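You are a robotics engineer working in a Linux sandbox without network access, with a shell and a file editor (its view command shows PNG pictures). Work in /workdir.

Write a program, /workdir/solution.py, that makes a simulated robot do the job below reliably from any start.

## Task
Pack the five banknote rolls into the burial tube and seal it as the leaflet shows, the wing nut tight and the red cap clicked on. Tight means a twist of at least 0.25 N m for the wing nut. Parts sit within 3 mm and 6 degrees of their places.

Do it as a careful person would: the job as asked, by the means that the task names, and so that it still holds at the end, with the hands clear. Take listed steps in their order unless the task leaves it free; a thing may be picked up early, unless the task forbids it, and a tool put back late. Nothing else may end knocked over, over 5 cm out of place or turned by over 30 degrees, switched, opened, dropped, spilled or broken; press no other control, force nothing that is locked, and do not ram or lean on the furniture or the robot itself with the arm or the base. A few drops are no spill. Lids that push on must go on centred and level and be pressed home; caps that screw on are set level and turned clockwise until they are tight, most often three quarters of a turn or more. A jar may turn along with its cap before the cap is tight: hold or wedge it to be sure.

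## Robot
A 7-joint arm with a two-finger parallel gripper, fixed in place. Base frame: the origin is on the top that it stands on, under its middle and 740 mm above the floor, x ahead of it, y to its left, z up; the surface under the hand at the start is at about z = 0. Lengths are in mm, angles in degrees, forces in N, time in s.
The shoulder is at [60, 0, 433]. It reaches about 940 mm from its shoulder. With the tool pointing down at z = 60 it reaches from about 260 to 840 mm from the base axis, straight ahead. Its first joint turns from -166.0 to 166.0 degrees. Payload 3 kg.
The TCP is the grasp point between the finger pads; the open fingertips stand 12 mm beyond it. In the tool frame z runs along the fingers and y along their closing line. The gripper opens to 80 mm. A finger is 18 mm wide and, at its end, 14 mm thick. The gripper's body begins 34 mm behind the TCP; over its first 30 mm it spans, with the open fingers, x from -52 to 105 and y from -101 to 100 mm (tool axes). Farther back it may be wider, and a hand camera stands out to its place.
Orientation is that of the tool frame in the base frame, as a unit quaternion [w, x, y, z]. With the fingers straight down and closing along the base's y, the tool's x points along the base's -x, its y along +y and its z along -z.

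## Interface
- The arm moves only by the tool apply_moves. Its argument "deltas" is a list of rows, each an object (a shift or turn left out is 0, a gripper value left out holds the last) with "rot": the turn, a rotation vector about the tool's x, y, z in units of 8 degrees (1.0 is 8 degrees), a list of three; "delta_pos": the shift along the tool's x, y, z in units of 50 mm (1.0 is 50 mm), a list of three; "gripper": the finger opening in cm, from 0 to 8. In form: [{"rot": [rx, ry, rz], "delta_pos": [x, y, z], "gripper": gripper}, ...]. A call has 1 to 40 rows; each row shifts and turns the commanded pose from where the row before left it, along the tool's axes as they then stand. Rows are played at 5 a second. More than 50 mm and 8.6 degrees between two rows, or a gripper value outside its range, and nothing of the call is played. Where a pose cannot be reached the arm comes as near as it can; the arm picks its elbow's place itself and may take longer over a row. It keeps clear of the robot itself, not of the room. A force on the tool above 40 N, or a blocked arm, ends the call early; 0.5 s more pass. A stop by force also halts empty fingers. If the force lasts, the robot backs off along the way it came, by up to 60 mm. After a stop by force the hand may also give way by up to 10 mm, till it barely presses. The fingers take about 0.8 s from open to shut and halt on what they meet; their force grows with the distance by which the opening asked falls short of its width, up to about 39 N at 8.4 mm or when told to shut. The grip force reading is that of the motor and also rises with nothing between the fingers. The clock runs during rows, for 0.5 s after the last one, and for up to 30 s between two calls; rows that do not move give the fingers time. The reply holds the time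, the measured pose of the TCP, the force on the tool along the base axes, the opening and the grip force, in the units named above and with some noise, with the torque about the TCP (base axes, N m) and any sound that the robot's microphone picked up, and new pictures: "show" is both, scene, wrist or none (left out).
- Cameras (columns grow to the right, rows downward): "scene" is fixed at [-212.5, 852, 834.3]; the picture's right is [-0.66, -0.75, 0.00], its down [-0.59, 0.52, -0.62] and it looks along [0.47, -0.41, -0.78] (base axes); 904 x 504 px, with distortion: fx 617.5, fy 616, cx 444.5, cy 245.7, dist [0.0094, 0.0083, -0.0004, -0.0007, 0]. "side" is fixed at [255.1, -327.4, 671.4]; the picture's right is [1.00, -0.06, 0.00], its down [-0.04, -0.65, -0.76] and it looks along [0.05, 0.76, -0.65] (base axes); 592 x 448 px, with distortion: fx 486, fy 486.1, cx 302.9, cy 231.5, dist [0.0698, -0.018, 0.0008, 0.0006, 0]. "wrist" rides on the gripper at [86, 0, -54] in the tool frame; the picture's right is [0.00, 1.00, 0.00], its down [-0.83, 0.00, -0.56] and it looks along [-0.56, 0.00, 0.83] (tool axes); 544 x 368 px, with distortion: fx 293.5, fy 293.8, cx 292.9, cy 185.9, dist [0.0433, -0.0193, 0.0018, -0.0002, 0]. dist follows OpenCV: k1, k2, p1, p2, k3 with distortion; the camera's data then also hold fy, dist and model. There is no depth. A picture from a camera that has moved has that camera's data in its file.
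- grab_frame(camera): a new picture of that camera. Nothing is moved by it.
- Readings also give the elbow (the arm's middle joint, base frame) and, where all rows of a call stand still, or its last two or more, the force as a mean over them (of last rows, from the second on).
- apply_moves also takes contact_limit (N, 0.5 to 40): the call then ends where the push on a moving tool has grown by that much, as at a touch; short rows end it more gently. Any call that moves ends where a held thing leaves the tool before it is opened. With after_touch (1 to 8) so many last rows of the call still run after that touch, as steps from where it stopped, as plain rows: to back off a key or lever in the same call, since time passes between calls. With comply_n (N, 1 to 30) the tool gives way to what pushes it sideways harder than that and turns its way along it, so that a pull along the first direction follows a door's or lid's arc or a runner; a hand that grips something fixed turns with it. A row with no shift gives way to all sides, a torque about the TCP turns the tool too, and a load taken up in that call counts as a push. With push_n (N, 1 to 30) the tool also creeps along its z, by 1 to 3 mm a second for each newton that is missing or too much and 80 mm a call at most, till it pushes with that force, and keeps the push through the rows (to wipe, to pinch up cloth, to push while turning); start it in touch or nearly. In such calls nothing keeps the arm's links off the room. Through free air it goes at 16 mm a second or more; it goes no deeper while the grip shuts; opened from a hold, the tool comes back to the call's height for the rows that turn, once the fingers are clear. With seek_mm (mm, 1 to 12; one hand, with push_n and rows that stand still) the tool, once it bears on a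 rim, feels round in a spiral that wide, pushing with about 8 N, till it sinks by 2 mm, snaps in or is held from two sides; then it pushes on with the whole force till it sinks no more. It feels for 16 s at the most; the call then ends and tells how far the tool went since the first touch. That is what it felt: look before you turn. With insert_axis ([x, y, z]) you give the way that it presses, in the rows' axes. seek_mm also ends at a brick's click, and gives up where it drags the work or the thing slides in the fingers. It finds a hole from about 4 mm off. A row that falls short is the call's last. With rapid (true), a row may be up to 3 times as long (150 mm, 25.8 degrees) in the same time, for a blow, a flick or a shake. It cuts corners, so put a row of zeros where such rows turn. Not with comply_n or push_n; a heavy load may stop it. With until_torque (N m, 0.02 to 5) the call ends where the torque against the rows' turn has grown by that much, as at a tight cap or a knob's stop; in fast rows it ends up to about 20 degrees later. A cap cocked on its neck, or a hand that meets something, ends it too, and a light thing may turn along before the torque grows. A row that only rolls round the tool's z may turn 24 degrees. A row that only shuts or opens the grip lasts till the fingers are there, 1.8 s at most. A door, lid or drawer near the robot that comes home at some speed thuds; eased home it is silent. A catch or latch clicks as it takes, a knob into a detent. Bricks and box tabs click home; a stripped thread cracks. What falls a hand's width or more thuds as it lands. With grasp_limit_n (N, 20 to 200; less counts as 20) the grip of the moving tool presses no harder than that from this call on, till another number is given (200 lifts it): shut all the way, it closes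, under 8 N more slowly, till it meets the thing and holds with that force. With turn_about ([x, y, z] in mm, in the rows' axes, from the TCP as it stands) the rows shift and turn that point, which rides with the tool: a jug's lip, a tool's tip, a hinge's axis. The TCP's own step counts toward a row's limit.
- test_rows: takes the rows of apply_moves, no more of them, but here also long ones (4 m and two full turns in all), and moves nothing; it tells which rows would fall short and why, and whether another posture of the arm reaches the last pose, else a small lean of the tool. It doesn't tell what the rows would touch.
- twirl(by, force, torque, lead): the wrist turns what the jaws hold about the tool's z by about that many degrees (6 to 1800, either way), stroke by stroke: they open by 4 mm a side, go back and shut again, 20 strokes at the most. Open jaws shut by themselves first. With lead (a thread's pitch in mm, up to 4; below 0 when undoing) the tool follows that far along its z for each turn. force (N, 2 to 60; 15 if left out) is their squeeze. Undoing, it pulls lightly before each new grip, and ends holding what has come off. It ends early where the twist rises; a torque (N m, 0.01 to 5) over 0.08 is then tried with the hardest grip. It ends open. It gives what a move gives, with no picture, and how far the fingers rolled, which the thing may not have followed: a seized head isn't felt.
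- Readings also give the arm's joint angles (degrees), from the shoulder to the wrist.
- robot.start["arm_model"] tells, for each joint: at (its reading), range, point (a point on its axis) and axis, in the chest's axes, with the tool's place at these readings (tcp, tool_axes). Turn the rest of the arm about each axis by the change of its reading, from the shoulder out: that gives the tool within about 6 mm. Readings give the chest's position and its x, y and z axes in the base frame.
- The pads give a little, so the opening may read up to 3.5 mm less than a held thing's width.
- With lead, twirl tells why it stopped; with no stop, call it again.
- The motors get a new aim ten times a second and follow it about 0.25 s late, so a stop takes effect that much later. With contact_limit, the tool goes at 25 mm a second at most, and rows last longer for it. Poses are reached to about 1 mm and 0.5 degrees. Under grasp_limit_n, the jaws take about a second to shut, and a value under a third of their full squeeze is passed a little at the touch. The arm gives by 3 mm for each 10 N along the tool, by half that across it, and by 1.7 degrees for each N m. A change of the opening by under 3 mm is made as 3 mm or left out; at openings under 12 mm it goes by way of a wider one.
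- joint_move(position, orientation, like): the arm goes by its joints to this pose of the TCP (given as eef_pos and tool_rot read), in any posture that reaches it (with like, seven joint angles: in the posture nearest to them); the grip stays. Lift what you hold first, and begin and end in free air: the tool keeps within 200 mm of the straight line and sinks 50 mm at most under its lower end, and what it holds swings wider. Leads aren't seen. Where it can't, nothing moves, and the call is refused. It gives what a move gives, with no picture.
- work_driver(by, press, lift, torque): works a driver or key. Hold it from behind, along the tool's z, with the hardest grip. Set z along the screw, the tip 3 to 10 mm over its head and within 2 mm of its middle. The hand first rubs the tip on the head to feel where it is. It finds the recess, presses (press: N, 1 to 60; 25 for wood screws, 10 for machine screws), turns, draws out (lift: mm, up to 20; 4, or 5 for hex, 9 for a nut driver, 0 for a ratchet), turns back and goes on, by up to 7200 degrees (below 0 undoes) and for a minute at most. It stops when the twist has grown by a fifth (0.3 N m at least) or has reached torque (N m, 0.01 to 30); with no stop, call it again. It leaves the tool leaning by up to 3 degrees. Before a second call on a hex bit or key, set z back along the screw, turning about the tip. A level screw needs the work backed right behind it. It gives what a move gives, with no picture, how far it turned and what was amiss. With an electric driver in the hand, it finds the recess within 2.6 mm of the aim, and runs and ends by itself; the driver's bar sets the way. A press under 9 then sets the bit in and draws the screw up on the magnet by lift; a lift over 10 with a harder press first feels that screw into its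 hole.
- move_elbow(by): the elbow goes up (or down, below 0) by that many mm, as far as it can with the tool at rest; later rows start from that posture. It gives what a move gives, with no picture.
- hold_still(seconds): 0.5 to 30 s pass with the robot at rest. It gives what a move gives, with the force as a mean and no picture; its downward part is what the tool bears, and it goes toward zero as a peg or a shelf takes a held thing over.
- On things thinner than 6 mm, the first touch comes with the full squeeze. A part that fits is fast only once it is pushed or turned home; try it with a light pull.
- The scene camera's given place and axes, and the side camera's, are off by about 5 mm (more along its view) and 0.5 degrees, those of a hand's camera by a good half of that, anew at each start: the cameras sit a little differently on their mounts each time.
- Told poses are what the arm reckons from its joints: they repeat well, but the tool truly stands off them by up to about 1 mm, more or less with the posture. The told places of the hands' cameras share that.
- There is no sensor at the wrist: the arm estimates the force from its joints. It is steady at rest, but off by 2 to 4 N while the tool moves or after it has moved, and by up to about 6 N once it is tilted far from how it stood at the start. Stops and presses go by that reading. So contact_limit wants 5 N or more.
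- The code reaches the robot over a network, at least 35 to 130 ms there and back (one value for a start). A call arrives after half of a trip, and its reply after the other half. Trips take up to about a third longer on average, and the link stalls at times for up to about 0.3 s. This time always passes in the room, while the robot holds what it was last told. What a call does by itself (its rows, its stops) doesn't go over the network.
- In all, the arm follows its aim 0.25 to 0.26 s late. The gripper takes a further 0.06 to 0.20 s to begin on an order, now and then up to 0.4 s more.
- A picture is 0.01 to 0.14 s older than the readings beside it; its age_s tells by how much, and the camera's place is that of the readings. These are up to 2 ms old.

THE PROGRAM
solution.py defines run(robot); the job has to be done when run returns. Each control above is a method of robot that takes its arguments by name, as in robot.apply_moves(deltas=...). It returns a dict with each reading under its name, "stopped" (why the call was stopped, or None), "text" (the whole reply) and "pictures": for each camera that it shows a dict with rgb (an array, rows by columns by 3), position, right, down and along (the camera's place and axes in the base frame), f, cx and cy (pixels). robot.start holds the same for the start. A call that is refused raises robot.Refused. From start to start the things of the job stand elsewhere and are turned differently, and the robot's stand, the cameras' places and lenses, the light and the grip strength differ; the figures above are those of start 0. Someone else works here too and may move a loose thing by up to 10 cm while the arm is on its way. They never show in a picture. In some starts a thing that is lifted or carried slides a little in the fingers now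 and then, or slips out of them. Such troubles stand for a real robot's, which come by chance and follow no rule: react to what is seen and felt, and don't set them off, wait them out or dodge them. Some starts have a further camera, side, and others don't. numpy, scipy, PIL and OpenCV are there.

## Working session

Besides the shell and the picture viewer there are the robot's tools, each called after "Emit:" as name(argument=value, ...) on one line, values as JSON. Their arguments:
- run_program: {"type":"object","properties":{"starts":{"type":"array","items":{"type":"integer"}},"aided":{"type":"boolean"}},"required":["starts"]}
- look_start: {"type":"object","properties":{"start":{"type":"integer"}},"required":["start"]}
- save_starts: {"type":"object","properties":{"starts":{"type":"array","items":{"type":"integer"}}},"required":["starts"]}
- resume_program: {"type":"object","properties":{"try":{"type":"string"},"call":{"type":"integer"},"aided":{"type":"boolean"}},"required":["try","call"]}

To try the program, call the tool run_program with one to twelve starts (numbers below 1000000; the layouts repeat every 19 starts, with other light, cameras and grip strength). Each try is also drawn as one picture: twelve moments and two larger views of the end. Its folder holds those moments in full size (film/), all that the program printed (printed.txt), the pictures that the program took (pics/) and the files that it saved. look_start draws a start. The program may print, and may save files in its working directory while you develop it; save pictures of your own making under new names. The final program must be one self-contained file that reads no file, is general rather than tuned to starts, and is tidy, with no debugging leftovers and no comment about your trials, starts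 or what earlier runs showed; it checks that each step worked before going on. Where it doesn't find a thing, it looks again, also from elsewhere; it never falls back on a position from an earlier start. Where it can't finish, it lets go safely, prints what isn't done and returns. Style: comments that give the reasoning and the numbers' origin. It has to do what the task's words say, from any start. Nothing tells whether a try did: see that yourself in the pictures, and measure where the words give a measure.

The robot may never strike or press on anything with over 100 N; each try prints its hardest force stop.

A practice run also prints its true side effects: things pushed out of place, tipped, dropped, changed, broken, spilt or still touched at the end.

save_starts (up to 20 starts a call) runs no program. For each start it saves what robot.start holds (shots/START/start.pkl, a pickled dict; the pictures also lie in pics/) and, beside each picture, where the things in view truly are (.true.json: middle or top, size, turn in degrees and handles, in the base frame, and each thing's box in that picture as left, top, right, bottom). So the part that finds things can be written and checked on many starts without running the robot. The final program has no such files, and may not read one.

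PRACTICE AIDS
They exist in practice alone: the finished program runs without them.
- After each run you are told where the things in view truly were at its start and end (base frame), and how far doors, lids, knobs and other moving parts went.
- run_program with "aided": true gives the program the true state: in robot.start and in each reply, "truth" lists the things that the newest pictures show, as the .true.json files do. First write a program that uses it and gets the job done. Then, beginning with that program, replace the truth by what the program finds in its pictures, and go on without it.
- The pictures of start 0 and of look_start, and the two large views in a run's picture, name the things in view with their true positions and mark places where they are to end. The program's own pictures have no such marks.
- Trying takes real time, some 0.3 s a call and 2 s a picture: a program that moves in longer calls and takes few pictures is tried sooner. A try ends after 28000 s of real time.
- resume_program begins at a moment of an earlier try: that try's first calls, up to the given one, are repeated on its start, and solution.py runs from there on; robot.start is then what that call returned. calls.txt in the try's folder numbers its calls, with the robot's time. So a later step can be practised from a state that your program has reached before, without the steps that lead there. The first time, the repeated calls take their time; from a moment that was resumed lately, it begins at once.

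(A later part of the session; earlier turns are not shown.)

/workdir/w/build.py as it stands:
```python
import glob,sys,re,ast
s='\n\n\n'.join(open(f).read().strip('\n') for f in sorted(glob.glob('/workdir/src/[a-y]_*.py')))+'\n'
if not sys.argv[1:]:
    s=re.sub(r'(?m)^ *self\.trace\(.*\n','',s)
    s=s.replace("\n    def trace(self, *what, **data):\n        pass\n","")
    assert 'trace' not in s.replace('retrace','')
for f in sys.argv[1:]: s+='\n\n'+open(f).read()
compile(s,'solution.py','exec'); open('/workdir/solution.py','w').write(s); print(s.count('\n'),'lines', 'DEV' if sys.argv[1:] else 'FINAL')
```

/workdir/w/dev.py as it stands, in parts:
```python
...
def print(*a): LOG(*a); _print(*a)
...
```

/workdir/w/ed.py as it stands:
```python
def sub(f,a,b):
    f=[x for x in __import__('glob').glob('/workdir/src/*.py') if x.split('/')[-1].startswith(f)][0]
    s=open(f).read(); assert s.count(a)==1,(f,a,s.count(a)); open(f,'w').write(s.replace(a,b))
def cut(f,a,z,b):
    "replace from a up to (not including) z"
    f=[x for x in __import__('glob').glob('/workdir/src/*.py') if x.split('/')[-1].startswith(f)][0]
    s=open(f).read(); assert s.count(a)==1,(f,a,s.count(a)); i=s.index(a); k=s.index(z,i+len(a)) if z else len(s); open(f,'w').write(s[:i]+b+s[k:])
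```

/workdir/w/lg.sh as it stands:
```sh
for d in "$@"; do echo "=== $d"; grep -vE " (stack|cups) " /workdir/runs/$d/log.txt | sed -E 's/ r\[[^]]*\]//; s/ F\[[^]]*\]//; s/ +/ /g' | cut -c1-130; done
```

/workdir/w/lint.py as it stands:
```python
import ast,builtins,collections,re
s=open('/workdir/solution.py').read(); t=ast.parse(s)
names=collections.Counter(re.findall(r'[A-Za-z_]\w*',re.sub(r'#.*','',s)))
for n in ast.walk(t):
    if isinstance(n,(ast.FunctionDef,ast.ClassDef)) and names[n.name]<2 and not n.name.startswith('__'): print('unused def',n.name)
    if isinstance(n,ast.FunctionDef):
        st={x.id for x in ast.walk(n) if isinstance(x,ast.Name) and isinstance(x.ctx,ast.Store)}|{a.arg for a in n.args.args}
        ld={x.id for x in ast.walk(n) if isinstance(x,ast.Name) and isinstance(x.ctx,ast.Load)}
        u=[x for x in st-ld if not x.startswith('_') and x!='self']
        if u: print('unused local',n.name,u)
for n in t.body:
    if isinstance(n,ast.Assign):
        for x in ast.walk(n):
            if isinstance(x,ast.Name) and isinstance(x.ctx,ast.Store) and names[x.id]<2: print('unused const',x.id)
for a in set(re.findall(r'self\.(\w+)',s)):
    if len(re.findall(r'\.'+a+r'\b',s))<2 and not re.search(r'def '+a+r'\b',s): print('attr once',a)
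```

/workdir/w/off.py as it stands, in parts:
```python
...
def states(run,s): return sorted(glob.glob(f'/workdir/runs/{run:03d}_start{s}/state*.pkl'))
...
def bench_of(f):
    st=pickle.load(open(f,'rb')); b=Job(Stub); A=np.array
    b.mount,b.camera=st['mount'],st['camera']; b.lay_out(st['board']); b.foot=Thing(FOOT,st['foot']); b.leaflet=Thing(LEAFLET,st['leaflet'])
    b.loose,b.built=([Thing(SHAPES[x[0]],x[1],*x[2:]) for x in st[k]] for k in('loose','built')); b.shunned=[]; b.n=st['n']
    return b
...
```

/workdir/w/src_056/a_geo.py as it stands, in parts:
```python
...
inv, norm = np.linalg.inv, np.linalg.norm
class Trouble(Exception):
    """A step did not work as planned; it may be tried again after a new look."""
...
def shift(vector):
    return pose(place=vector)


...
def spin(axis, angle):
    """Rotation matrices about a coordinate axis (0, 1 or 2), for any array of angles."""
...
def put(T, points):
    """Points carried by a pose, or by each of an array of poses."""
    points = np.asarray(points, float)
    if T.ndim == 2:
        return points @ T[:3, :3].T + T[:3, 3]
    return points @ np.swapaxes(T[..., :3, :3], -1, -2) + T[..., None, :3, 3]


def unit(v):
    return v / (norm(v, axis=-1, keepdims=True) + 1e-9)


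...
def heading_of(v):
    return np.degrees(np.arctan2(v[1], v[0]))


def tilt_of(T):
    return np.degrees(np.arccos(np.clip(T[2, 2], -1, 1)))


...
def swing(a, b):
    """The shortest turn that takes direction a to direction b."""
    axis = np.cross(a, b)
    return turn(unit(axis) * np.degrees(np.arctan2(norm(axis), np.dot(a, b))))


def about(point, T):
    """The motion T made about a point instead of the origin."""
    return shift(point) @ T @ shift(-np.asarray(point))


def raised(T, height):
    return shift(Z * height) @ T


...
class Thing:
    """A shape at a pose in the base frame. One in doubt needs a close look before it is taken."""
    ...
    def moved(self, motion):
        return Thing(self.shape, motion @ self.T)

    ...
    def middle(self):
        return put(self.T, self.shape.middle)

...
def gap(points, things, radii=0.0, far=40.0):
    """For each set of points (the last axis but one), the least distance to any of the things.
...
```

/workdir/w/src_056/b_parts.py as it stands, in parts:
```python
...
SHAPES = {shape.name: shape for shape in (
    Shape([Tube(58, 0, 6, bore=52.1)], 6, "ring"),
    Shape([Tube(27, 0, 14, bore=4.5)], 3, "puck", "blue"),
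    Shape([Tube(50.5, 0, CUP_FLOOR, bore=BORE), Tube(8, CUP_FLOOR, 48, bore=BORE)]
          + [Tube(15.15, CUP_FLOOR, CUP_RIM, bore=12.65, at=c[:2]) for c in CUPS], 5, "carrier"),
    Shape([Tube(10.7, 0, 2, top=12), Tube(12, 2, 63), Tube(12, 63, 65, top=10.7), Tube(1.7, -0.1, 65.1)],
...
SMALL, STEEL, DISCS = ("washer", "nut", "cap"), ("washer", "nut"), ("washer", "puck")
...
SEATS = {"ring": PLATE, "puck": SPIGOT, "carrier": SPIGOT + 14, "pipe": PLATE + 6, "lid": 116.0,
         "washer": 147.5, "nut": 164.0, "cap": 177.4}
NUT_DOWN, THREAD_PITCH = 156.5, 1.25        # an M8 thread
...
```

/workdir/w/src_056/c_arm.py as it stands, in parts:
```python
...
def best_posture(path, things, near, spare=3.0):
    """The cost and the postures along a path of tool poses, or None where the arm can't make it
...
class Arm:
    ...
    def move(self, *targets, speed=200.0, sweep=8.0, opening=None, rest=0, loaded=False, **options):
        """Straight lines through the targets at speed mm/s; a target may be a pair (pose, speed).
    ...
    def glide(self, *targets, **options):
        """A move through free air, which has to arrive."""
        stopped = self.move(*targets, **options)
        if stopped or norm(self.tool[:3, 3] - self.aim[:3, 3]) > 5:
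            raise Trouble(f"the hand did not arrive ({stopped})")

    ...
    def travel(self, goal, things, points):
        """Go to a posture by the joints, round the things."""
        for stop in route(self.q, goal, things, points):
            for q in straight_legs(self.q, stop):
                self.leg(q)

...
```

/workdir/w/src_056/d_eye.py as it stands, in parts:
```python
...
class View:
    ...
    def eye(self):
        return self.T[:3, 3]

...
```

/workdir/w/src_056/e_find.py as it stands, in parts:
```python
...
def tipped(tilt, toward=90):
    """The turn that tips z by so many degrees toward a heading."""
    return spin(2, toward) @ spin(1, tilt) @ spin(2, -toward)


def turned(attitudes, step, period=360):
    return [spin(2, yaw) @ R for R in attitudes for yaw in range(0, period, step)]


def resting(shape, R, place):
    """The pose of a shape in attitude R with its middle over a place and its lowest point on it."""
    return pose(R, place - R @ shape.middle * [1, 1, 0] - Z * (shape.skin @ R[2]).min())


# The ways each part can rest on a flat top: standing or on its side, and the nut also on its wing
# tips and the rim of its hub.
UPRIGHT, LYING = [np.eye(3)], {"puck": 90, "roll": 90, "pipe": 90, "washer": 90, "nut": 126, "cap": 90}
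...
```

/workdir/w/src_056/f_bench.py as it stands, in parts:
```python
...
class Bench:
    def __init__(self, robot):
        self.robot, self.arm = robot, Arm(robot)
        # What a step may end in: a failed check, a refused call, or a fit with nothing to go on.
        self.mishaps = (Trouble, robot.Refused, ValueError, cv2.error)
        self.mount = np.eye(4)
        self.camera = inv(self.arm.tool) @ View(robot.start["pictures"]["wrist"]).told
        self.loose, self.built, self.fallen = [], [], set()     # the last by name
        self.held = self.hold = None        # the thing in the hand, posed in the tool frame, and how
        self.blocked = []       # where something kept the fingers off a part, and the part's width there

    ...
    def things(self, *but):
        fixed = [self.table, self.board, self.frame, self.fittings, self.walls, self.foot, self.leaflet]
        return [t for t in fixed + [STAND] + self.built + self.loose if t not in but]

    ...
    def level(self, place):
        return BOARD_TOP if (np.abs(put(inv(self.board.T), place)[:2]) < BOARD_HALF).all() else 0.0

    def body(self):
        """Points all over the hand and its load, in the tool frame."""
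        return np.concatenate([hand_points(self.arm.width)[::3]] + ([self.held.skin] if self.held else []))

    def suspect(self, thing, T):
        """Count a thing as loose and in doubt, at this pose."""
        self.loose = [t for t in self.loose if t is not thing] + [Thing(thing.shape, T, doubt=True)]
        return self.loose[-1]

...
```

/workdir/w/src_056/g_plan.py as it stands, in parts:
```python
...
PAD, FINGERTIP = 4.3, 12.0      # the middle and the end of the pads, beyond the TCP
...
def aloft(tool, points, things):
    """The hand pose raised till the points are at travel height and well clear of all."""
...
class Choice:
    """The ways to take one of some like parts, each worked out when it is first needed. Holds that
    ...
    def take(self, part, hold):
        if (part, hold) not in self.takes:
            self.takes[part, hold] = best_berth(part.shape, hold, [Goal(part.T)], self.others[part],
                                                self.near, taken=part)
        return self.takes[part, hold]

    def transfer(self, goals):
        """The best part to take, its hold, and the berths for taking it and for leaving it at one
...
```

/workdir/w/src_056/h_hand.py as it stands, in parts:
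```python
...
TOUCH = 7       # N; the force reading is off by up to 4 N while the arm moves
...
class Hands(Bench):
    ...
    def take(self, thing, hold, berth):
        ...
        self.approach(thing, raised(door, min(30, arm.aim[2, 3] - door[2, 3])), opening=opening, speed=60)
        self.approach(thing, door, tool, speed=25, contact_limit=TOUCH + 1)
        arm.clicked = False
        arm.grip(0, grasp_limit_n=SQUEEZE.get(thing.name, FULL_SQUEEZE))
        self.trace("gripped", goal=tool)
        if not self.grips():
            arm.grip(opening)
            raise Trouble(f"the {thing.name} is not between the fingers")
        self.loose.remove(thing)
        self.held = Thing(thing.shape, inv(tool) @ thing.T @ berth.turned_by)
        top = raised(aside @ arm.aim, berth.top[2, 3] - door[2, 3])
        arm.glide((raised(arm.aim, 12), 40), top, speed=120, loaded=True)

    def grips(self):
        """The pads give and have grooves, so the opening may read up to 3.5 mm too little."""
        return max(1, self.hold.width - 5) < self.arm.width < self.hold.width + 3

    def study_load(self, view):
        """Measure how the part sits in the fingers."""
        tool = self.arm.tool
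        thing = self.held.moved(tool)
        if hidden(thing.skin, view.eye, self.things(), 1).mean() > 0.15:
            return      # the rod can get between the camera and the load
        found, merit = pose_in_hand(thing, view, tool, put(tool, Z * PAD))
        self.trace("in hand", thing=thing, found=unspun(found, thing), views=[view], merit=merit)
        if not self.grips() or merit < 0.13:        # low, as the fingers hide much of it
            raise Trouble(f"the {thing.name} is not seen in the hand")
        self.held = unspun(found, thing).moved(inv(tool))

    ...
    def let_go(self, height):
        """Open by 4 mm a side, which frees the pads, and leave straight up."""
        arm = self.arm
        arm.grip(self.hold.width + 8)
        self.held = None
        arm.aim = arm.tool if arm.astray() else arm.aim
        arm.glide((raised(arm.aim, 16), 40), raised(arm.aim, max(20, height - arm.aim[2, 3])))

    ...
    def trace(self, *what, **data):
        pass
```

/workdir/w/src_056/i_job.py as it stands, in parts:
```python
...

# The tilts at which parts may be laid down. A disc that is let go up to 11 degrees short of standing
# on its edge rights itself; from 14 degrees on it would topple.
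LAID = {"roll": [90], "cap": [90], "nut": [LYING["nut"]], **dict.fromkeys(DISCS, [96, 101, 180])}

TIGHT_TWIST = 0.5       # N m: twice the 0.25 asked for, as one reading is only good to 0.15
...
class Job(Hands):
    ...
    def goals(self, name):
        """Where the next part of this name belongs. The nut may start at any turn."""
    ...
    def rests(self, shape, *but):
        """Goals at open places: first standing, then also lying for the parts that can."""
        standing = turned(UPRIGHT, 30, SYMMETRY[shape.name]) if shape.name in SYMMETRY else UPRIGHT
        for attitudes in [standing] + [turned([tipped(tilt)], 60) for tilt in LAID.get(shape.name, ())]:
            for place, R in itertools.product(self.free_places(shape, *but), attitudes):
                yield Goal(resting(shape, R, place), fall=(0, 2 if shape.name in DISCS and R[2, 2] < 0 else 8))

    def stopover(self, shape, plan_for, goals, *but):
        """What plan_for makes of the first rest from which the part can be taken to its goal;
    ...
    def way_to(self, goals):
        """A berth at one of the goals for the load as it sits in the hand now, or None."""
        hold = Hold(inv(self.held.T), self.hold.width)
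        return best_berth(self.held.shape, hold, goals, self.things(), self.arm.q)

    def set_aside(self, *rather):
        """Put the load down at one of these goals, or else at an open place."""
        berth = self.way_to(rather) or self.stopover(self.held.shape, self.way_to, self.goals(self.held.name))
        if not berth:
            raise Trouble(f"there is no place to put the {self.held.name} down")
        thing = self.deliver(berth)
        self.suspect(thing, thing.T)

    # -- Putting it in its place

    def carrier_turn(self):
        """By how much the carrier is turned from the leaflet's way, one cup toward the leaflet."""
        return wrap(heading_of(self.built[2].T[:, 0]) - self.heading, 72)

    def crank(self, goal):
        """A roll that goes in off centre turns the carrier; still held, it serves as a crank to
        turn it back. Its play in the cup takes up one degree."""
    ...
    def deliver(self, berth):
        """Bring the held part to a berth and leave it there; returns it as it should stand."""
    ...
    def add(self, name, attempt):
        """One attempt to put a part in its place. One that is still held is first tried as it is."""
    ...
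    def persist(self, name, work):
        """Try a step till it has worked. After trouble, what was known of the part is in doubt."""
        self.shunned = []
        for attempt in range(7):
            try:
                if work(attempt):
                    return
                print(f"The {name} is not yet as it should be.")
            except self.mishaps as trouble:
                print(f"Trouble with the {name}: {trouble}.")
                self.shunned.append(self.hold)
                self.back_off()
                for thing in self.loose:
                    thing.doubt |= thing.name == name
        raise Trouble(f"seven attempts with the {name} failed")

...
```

View /workdir/w/m.png

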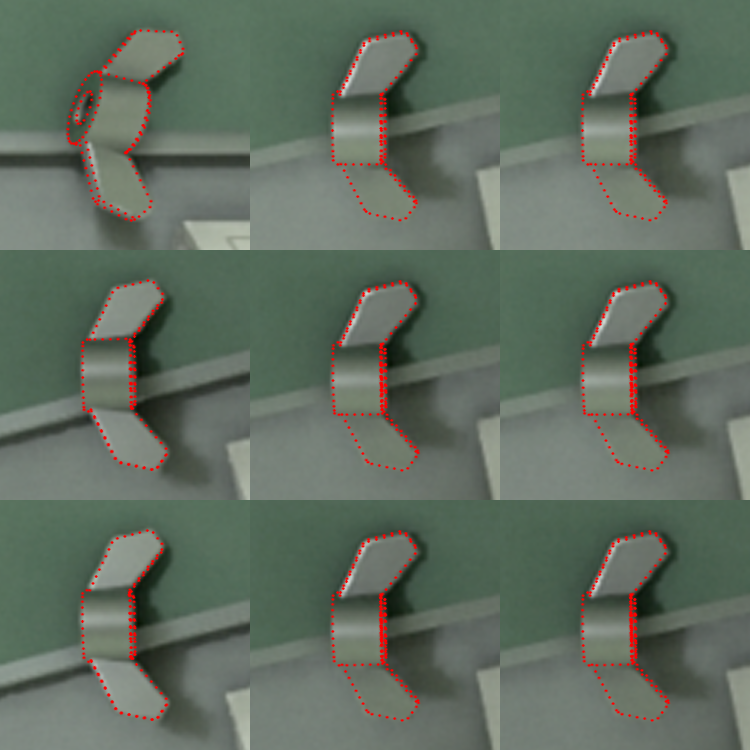

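```bash
cd /workdir/w && cat > t82.py <<'EOF'
from off import *
b=bench_of('b194.pkl'); t=b.loose[0]; S=t.shape
for name,p in (('as is',t),('open',t.moved(shift([-110,0,0])))):
    b.loose=[p]; c=Choice([p],b.things(),b.arm.q); ok=[]
    for r in b.rests(S,p):
        pl=c.transfer([r])
        if pl: ok.append((round(tilt_of(r.T)),(p.T@pl[1].T)[:3,2].round(2).tolist()))
    print(name,len(c.ways),len(ok),set(map(str,ok)))
EOF
time python3 t82.py; cat cases.py | head -60
```

```text
as is 9 0 set()
open 15 0 set()
from off import *
import re
def build():
    C=[]
    for run in RUNS:
      for d in sorted(glob.glob(f'/workdir/runs/{run:03d}_start*')):
        s=int(d.split('start')[1]); L=open(d+'/log.txt').read().split('\n'); F=wfiles(run,s); J=[json.load(open(f[:-4]+'.json')) for f in F]
        for i,l in enumerate(L):
            if not l.startswith('DROP'): continue
            name=l.split()[1]; n=int(re.search(r'#(\d+)',l).group(1)); T=[]; ex=[]
            for x in L[i+1:]:
                if x.startswith('DROP') or ' gripped ' in x or ' plan ' in x or ' restage ' in x: break
                if 'TRUE' in x: T.append((eval(re.search(r'\[.*\]',x).group(0)),float(re.search(r'tilt (\S+)',x).group(1))))
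                if ' examined' in x: ex.append(x)
            st=[f for f in states(run,s) if n<=int(f[-7:-4])<=n+3]
            if not st or not T or not ex: continue
            b=bench_of(st[0]); m=re.search(r' p\[([^]]*)\]',ex[0])
            if m: tool=np.array(m.group(1).split(),float)
            else: tool=pickle.load(open(f"{d}/p{int(ex[0].split()[0][1:]):03d}_examined.pkl",'rb'))['tool'][:3,3]
            P=np.array([(View(dict(j,rgb=np.zeros((9,9,3)))).told@inv(b.camera))[:3,3] for j in J]); k=norm(P-tool,axis=1).argmin()
            old=b.loose[-1]; known=[t for t in b.loose[:-1]+b.built if t.name==name]
            T=[t for t in T if all(norm(t[0]-o.middle)>12 for o in known)] or T
            C.append(dict(s=s,n=n,name=name,state=st[0],files=F[k:k+7],true=T[0][0] if name=='roll' else T[-1][0],tilt=T[0 if name=='roll' else -1][1]))
    pickle.dump(C,open('cases.pkl','wb'))
if __name__=='__main__':
    RUNS=[int(a) for a in sys.argv[1:]]; build()
    for c in pickle.load(open('cases.pkl','rb')):
        b=bench_of(c['state']); print(c['s'],c['n'],c['name'],np.round(put(inv(b.board.T),c['true'])),c['tilt'],'from guess',round(norm((b.loose[-1].middle-c['true'])[:2])),end=' | ')
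real	0m2.480s
user	0m2.581s
sys	0m0.060s
```

```bash
cd /workdir && grep -l "examined nut.* t126" runs/0[3-5]*/log.txt | tail -3; f=$(grep -l "examined nut.* t126" runs/0[3-5]*/log.txt | tail -1); bash w/lg.sh $(basename $(dirname $f)) | grep -A22 -m1 "examined nut.* t126"; echo; grep -c "examined nut.* t90/" runs/0*/log.txt | grep -v ":0"; cat w/drop.py
```

```text
runs/017_start29/log.txt:2
runs/018_start41/log.txt:4
runs/018_start42/log.txt:3
runs/019_start65/log.txt:1
runs/020_start79/log.txt:1
runs/020_start80/log.txt:3
runs/023_start98/log.txt:1
runs/023_start99/log.txt:3
# practice-only harness: lets go of parts while they are carried
class D: rng=None; left={}; pending=None; job=None; watch=None
PLAN=lambda rng: ({'ring':1,'puck':1,'carrier':1,'roll':4,'pipe':1,'lid':1,'washer':1,'nut':1,'cap':1} if rng.random()<.6 else {'pipe':1,'lid':2,'washer':2,'nut':2,'cap':2})
LIFT=0.2
def _release(job,path,k,why):
    a=job.arm; path=[a.aim]+path
    rows=[{"rot":(twist(A,B)/8).round(6).tolist(),"delta_pos":(put(inv(A),B[:3,3])/50).round(6).tolist()} for A,B in zip(path,path[1:])]+[{},{}]
    rows[k]["gripper"]=min(8,(job.hold.width+10)/10)
    r=a.note(job.robot.apply_moves(deltas=rows[:40])); a.aim=a.tool
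    a.grip(0); D.watch=job.held.name; D.seen=set()
    print(f"DROP {job.held.name} {why} #{job.robot.n} at {a.tool[:3,3].round()}")
    raise Trouble("let go on purpose")
_glide=Arm.glide
def _g(self,*t,**o):
    job=D.job
    if job and job.held and o.get('loaded') and o.get('speed')==120 and len(t)==2 and D.left.get(job.held.name,0)>0 and (job.held.name!='roll' or D.rng.random()<.5):
        D.left[job.held.name]-=1
        if D.rng.random()<LIFT:
            path=between(self.aim,t[0][0],8,8); path+=between(path[-1],t[1],24,8)
            k=int(D.rng.integers(2,len(path))); _release(job,path[:k+4],k,'in lift')
        D.pending=D.rng.uniform(.1,1)
    return _glide(self,*t,**o)
Arm.glide=_g
_travel=Arm.travel
def _t(self,goal,things,points):
    f,D.pending=D.pending,None
    if f is None or not D.job.held: return _travel(self,goal,things,points)
    way=[self.q]+list(route(self.q,goal,things,points)); L=np.cumsum([0]+[journey(a,b) for a,b in zip(way,way[1:])])
    k=min(int(np.searchsorted(L,f*L[-1])),len(way)-1); u=(f*L[-1]-L[k-1])/(L[k]-L[k-1]); q=way[k-1]+u*(way[k]-way[k-1])
    for stop in way[1:k]+[q]:
        for x in straight_legs(self.q,stop): self.leg(x)
    n=max(1,int(np.abs(way[k]-q).max()/7)); path=[self.aim]
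    for x in np.linspace(q,way[k],n+1)[1:5]: path+=between(path[-1],frames(x)[6],49,8.4)
    _release(D.job,path[1:],0,f'in travel {f:.2f}')
Arm.travel=_t
_init=Job.__init__
def _i(self,robot):
    _init(self,robot); D.job=self
    D.rng=np.random.default_rng(int(abs(robot.start['pictures']['scene']['position'][0]*1000))+SEED); D.left=PLAN(D.rng)
Job.__init__=_i
SEED=0
_note=Arm.note
def _n(self,reply):
    for t in reply.get('truth') or []:
        key=(t['name'],tuple(int(c/4) for c in t['centre']))
        if D.watch and t['name'].split()[-1]==D.watch and key not in D.seen and not D.job.held and len(D.seen)<7:
            D.seen.add(key); LOG('   TRUE',D.watch,t['centre'],'tilt',t['tilt'],'yaw',t['yaw'])
    return _note(self,reply)
Arm.note=_n
_persist2=Job.persist
def _p2(self,name,work):
    fails=[0]
    def w(attempt):
        if attempt>=D.quit+D.given.get(name,0)-D.left.get(name,0): raise KeyboardInterrupt
        return work(attempt)
    D.given=dict(D.left); D.quit=3
    try: _persist2(self,name,w)
    except KeyboardInterrupt: save(self,'gave up'); raise Trouble(f'gave up on the {name}')
    D.watch=None
Job.persist=_p2
_back=Job.back_off
def _b(self): _back(self); save(self,'backed off')
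Job.back_off=_bdirname: missing operand
Try 'dirname --help' for more information.
basename: missing operand
Try 'basename --help' for more information.
```

```bash
cd /workdir && grep -hE "examined nut" runs/0*/log.txt | grep -oE " t[0-9]+/[0-9]+" | sed 's/.*\///' | sort -n | uniq -c | tr '\n' ';'; echo; f=$(grep -lE "examined nut.* t1[0-9][0-9]/" runs/0*/log.txt | tail -1); echo $f; bash w/lg.sh $(basename $(dirname $f)) | grep -E -A26 -m1 "examined nut.* t1[0-9][0-9]/"; bash w/lg.sh 023_start99 | grep -A22 -m1 "examined nut.* t90/"
```

```text
    106 0;     11 31;      9 90;     18 126;
runs/023_start98/log.txt
#285 606s examined nut d[-0.1 -0.5 -0. ] E[ 0.5 -0. 0.3] t126/126 merit=0.32
#287 614s examined nut d[-0.1 -0.5 -0. ] E[ 0.5 -0. 0.3] t126/126 merit=0.35
#287 614s plan nut p[ 167.5 -337.5 147.4] w79.9 g0.1 take=27.2 leave=27.81 lean=-86 w=49.0
#290 630s relocated nut d[-0.3 -0.4 0. ] E[ 0.3 -0.4 0.3] t126/126 merit=0.31 sights=1.0
#292 632s relocated nut d[ 0. -0. 0.] E[ 0.3 -0.4 0.3] t126/126 merit=0.48 sights=1.0
#295 637s gripped p[ 199.2 -336.1 16.4] w48.2 g37.5 off[0.3 0.3 0.4] 
 #297+ REFUSED joint_move it found no way there; nothing moved [ -23.5 21.4 2.6 138.4 39.7 101.2 -166.5] [353.7 40.6 266. ]
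#300 647s in hand nut d[ 0.5 -0.4 -1.1] E[ 0.9 -1.1 -1.1] t1/1 merit=0.47
#302 649s in hand nut d[-0.1 -0. 0.1] E[ 0.8 -1.6 -0.8] t0/0 merit=0.45
 #304 STOP apply_moves: stopped in row 13: the force on the tool changed by as much as was asked; the commanded pose now lies on t
#304 654s lowered p[353. 40.1 185.1] w48.2 g37.4 off[ 0.1 -0.5 0.4] lift=0.0
#307 657s placed nut d[-0.7 0.7 -0.5] E[ 0.9 0.3 -0.8] t0/0 merit=0.0 sights=0.76 free=0.01 dz=48.37 tilt=0.62
#309 660s placed nut d[-1.4 0.1 0.8] E[ 0.2 -0.4 0.5] t0/0 merit=0.37 sights=0.82 free=0.38 dz=0.66 tilt=1.57
== nut at call 309
 #310 JM asked [ -44.2 -41. 71.7 170.4 62.2 44.8 -161.3] got [ -41.6 -36.9 68.1 171. 58.5 41. -159.1]
#311 664s nut nut d[-0.2 -0.5 7.6] E[ 0.9 -0.3 0.8] t0/0 merit=0.39
 #375 STOP apply_moves: stopped in row 20: the torque grew by the amount asked; the commanded pose is now the measured one
#381 846s pulled p[348.2 50. 179. ] w18.0 g37.9 twists=[0.4, 0.26, 0.35, 0.67, 0.4, 0.66]
#384 849s nut nut d[-0.5 -0.3 0.5] E[ 0.5 -0.1 0.5] t0/0 merit=0.38
== nut at call 384
#387 855s examined cap d[-0.4 -1.6 0. ] E[ 0.8 -0.6 0.4] t90/90 merit=0.56
#387 855s ends cap d[0. 0. 0.] E[ 0.8 -0.6 0.4] t90/90 clear=1.1
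#389 857s examined cap d[-0. -1.5 0. ] E[ 1.1 -0.5 0.4] t90/90 merit=0.63
#389 857s ends cap d[0. 0. 0.] E[ 1.1 -0.5 0.4] t90/90 clear=1.7
#389 857s plan cap p[ 403.8 -286.7 147.1] w79.9 g0.0 take=15.76 leave=24.34 lean=90 w=14.8
#391 865s relocated cap d[ 0.4 -0.2 0. ] E[ 1.5 -0.7 0.4] t90/90 merit=0.67 sights=1.0
#393 867s relocated cap d[-0.2 -0. 0. ] E[ 1.3 -0.7 0.4] t90/90 merit=0.65 sights=1.0
#277 576s examined nut d[ 0.7 -0.8 0. ] E[-0.5 0.2 0.3] t90/90 merit=0.47
#279 583s examined nut d[ 0.4 -0.8 -0. ] E[-0.8 0.2 0.3] t90/90 merit=0.42
#281 591s examined nut d[ 0.4 -0.9 0. ] E[-0.8 0.1 0.3] t90/90 merit=0.4
#281 591s plan nut p[ 493.4 -298.5 147.7] w80.0 g0.1 take=36.76 leave=22.86 lean=-75 w=47.18
#284 606s relocated nut d[-0.1 0.4 0. ] E[-0.9 0.5 0.3] t90/90 merit=0.45 sights=1.0
#286 608s relocated nut d[0.1 0. 0. ] E[-0.8 0.5 0.3] t90/90 merit=0.43 sights=1.0
#289 613s gripped p[ 497.7 -329.9 14.8] w46.9 g42.5 off[-0. -0.1 -0.1] 
#293 622s in hand nut d[ 0.3 -1. -0.8] E[ 0.4 -0.8 -0.4] t0/1 merit=0.49
#295 624s in hand nut d[ 0.2 -0.2 -0.1] E[-0.2 -0.9 0.1] t0/0 merit=0.5
 #297 STOP apply_moves: stopped in row 13: the force on the tool changed by as much as was asked; the commanded pose now lies on t
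#297 629s lowered p[350.7 -4.1 187.5] w46.6 g41.9 off[ 0.6 -0.8 0.5] lift=0.0
#300 633s placed nut d[-0.5 -0.6 0.6] E[-0. -0.3 0.1] t1/0 merit=0.2 sights=0.93 free=0.04 dz=14.05 tilt=3.84
#302 636s placed nut d[ 0.2 -0.1 0.8] E[0.6 0.2 0.2] t0/0 merit=0.39 sights=0.85 free=0.1 dz=30.46 tilt=8.07
== nut at call 302
 #303 JM asked [ -56.1 -48. 75.6 170.4 67.8 51. -164.1] got [ -54.2 -43.2 72.7 170.9 64.3 46.7 -162.3]
#304 640s nut nut d[ 0.2 -0.5 7.5] E[ 0.1 -0.4 0.9] t0/0 merit=0.43
 #368 STOP apply_moves: stopped in row 15: the torque grew by the amount asked; the commanded pose is now the measured one
#382 817s pulled p[347.9 -0.2 179.1] w18.0 g43.0 twists=[0.27, 0.25, 0.33, 0.34, 0.24, 0.13, 0.26, 0.29, 0.44, 0.41, 0.43, 0.6, 0.
#385 820s nut nut d[-0.2 -0.1 0.9] E[-0.2 0.5 0.7] t0/0 merit=0.38
== nut at call 385
#388 826s examined cap d[ 0.2 0. -0. ] E[0.1 0.6 0.4] t90/90 merit=0.56
#388 826s ends cap d[0. 0. 0.] E[0.1 0.6 0.4] t90/90 clear=0.7
#390 828s examined cap d[-0.1 0. 0. ] E[-0.1 0.7 0.4] t90/90 merit=0.59
```

```bash
cd /workdir/w && nproc && cat > e26.py <<'EOF'
from ed import *
sub('e_','''# The ways each part can rest on a flat top: standing or on its side, and the nut also on its wing
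# tips and the rim of its hub.''','''# The ways each part can rest on a flat top: standing or on its side. The nut lies on both wing tips
# and the rim of its hub, or on its hub and one wing tip.''')
sub('i_','''# The tilts at which parts may be laid down. A disc that is let go up to 11 degrees short of standing
# on its edge rights itself; from 14 degrees on it would topple.
LAID = {"roll": [90], "cap": [90], "nut": [LYING["nut"]], **dict.fromkeys(DISCS, [96, 101, 180])}
''','''# The attitudes in which parts may be laid down. A disc that is let go up to 11 degrees short of
# standing on its edge rights itself; from 14 degrees on it would topple.
LAID = {"roll": [tipped(90)], "cap": [tipped(90)],
        "nut": [tipped(LYING["nut"])] + [tipped(90) @ spin(2, roll) for roll in (-14, 14)],
        **dict.fromkeys(DISCS, [tipped(tilt) for tilt in (96, 101, 180)])}
''')
sub('i_','[turned([tipped(tilt)], 60) for tilt in LAID.get(shape.name, ())]','[turned([R], 60) for R in LAID.get(shape.name, ())]')
sub('f_','''        self.blocked = [] ''','''        self.source = None      # that thing as it lay, and the pose of the hand that took it
        self.blocked = [] ''')
sub('h_','''        self.loose.remove(thing)
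        self.held =''','''        self.loose.remove(thing)
        self.source = thing, tool
        self.held =''')
cut('i_','''    def set_aside(self, *rather):''','''    # -- Putting it in its place''','''    def put_back(self):
        """Return the load to where it was taken. It may have twisted in the fingers in any way, so it
        is carried as if it hung straight down from them, and is let down by touch."""
        arm, (part, tool) = self.arm, self.source
        pad, down = Z * PAD, -arm.tool[2, :3]
        self.held = self.held.moved(about(pad, swing(unit(self.held.middle - pad), down)))
        arm.glide((raised(arm.tool, 16), 40), aloft(arm.tool, self.body(), self.things()), speed=60)
        top = aloft(tool, self.body(), self.things())
        found = best_posture([tool, top], self.things(), arm.q, spare=1)
        if not found:
            raise Trouble(f"there is no place to put the {part.name} down")
        self.travel(found[1][-1])
        arm.move(tool, speed=20, contact_limit=TOUCH)
        self.trace("put back", goal=tool)
        if arm.tool[2, 3] - tool[2, 3] > 2 * part.shape.radius:     # it cannot hang that low
            raise Trouble(f"something is in the way where the {part.name} was")
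        self.fallen.add(part.name)
        self.suspect(part, part.T)
        self.let_go(top[2, 3])

    def set_aside(self, *rather):
        """Put the load down at one of these goals, or else at an open place, or else back."""
        berth = self.way_to(rather) or self.stopover(self.held.shape, self.way_to, self.goals(self.held.name))
        if self.twisted or not berth:
            return self.put_back()
        thing = self.deliver(berth)
        self.suspect(thing, thing.T)

''')
sub('h_','''        if not self.grips() or merit < 0.13:        # low, as the fingers hide much of it
''','''        self.twisted = merit < 0.13     # low, as the fingers hide much of it
        if self.twisted or not self.grips():
''')
sub('h_','''        self.source = thing, tool
''','''        self.source, self.twisted = (thing, tool), False
''')
sub('f_','''        self.blocked = [] ''','''        self.twisted = False    # whether the last picture failed to show how it sits in the hand
        self.blocked = [] ''')
sub('i_','''        for attempt in range(7):''','''        for attempt in range(10):''')
sub('i_','seven attempts','ten attempts')
EOF
python3 e26.py && cd .. && python3 w/build.py && python3 w/lint.py && cd w && python3 t82.py
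cat > t83.py <<'EOF'
# coverage: a fallen part in each resting attitude at random places: is there a chain of moves to its goal?
import os; os.environ['OMP_NUM_THREADS']=os.environ['OPENBLAS_NUM_THREADS']='1'
from off import *
from multiprocessing import Pool
cv2.setNumThreads(1)
ORDER=['ring','puck','carrier','roll','pipe','lid','washer','nut','cap']
ATT={'nut':{'up':np.eye(3),'126':tipped(126),'hub+':tipped(90)@spin(2,16),'hub-':tipped(90)@spin(2,-16)},'cap':{'up':np.eye(3),'90':tipped(90)},
 'washer':{'up':np.eye(3),'90':tipped(90),'180':tipped(180)},'puck':{'up':np.eye(3),'90':tipped(90),'180':tipped(180)},'lid':{'up':np.eye(3)},'ring':{'up':np.eye(3)},'carrier':{'up':np.eye(3)},'pipe':{'up':np.eye(3),'90':tipped(90)},'roll':{'up':np.eye(3),'90':tipped(90)}}
FILES=[states(r,s)[0] for r,s in ((53,165),(53,170),(53,238),(53,241),(53,242),(53,244),(53,245),(53,246),(53,248),(53,249))]+[f for s in (209,216,217,205) for r in (34,42) for f in states(r,s)[:1]]
def case(a):
    name,att,seed=a; rng=np.random.default_rng(seed); f=FILES[seed%len(FILES)]; b=bench_of(f); S=SHAPES[name]; k=ORDER.index(name)
    home=[t.middle for t in b.loose+b.built if t.name==name][0] if name!='ring' else put(b.board.T,[70,160,0])
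    b.loose=[Thing(t.shape,t.T) for t in b.loose if ORDER.index(t.name)>k]
    b.built=[Thing(SHAPES[n],b.foot.T@shift(Z*(NUT_DOWN if n=='nut' else SEATS[n]))) for n in ORDER[:k] if n!='roll']
    for _ in range(500):
        p=home+(b.foot.middle-home)*rng.uniform(0,1)**2+rng.normal(size=3)*70; p[2]=b.level(p)
        t=Thing(S,resting(S,spin(2,rng.uniform(0,360))@ATT[name][att],p))
        if gap(t.skin+Z*.5,b.things())>0 and gap(t.middle[None],b.things(b.table,b.board))>5 and all(gap(o.skin,[t])>0 for o in b.loose): break
    b.loose.append(t); b.fallen={name}; loc=put(inv(b.board.T),t.middle).round()[:2]; goals=b.goals(name); T0=t.T
    for n in range(4):
        c=Choice([t],b.things(),b.arm.q)
        if c.transfer(goals): return name,att,n,loc,f,T0
        pl=b.stopover(S,c.transfer,goals,t)
        if not pl:
            pipes=[x for x in b.loose if x.name=='pipe' and x is not t]
            if gap(t.skin,pipes,far=100)<100: b.loose.remove(pipes[0]); continue
            return name,att,'take' if not any(c.take(p_,h) for _,h,p_ in c.ways) else 'leave',loc,f,T0
        b.loose.remove(t); t=Thing(S,pl[3].goal.T@pl[3].turned_by)
        if name in DISCS and 90<tilt_of(t.T)<110: t=Thing(S,resting(S,tipped(90,heading_of(t.T[:,2])),t.middle*[1,1,0]+Z*8))
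        b.loose.append(t)
    return name,att,'loop',loc,f,T0
if __name__=='__main__':
    import collections
    N=int(sys.argv[1]); names=sys.argv[2:] or ORDER; R=[]
    with Pool() as P:
        for name in names:
            for att in ATT[name]:
                r=P.map(case,[(name,att,s) for s in range(N)],1); R+=r
                print(name,att,dict(collections.Counter(x[2] for x in r)),' '.join(f"{x[2][:2]}({x[3][0]:.0f},{x[3][1]:.0f})" for x in r if isinstance(x[2],str)),flush=True)
    pickle.dump(R,open('cover.pkl','wb'))
EOF
time timeout 560 python3 t83.py 40 nut cap washer
```

```text
2
2423 lines FINAL
unused local limbs ['pitch', 'eye']
as is 9 30 {'(90, [0.12, 0.49, -0.87])', '(90, [0.0, 0.0, -1.0])'}
open 15 30 {'(90, [0.12, 0.49, -0.87])', '(90, [0.0, 0.0, -1.0])'}
nut up {0: 37, 'take': 3} ta(24,84) ta(-123,-60) ta(-216,-160)
nut 126 {1: 9, 0: 24, 'take': 7} ta(226,-269) ta(38,-131) ta(141,-254) ta(13,102) ta(-110,-107) ta(-123,-60) ta(-216,-160)
nut hub+ {1: 6, 0: 28, 'take': 6} ta(226,-269) ta(38,-131) ta(141,-254) ta(13,102) ta(-123,-60) ta(-216,-160)
nut hub- {1: 6, 0: 27, 'take': 7} ta(24,84) ta(226,-269) ta(38,-131) ta(141,-254) ta(13,102) ta(-123,-60) ta(-216,-160)
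cap up {0: 34, 'take': 3, 'loop': 3} ta(29,81) lo(156,-419) ta(-12,-80) lo(115,-214) ta(-180,-184) lo(-57,-159)
cap 90 {0: 33, 'take': 3, 1: 4} ta(29,81) ta(-180,-184) ta(113,-103)
real	9m20.010s
user	0m0.446s
sys	0m0.050s
```

```bash
cd /workdir; ls; ls src w | head -150; ps aux | grep python | head; wc -l solution.py src/*
```

```text
pics
runs
shots
solution.py
src
start0
w
src:
a_geo.py
b_parts.py
c_arm.py
d_eye.py
e_find.py
f_bench.py
g_plan.py
h_hand.py
i_job.py

w:
b169.pkl
b173.pkl
b194.pkl
base.py
build.py
cam.py
cases.pkl
cases.py
d1.py
d2.py
d3.py
dev.py
drop.py
drops.py
e1.py
e10.py
e11.py
e12.py
e13.py
e14.py
e15.py
e16.py
e17.py
e18.py
e19.py
e2.py
e20.py
e21.py
e22.py
e23.py
e24.py
e25.py
e26.py
e3.py
e4.py
e5.py
e6.py
e7.py
e8.py
e9.py
ed.py
emb.py
emb2.py
final_026.py
final_033.py
final_047.py
final_048.py
final_056.py
kin.py
l0.png
l1.png
l2.png
l3.png
lg.sh
lib.py
lint.py
m.png
m2.png
meas.py
mkres.py
mock.py
mos.py
moved.pkl
nutpics.pkl
o1.txt
o2.txt
odd.pkl
off.py
p1.py
pm.py
po.py
pr.py
r1.py
r2.py
res.py
routes.pkl
sc0.png
sc12.png
sc16.png
sc4.png
sc8.png
src_017
src_019
src_023
src_024
src_026
src_033
src_042
src_047
src_048
src_053
src_056
state.py
strokes.py
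t1.py
t10.py
t11.py
t12.py
t13.py
t14.py
t15.py
t16.py
t17.py
t18.py
t19.py
t2.py
t20.py
t21.py
t22.py
t23.py
t24.py
t25.py
t26.py
t27.py
t28.py
t29.py
t3.py
t30.py
t31.py
t32.py
t33.py
t34.py
t35.py
t36.py
t37.py
t38.py
t39.py
t4.py
t40.py
t41.py
t42.py
t43.py
t44.py
t45.py
t46.py
t47.py
t48.py
t49.py
agent    13168  0.0  0.0   4320  2652 ?        S    08:57   0:00 grep python
  2423 solution.py
   306 src/a_geo.py
    63 src/b_parts.py
   301 src/c_arm.py
   214 src/d_eye.py
   331 src/e_find.py
   261 src/f_bench.py
   247 src/g_plan.py
   204 src/h_hand.py
   519 src/i_job.py
  4869 total
```

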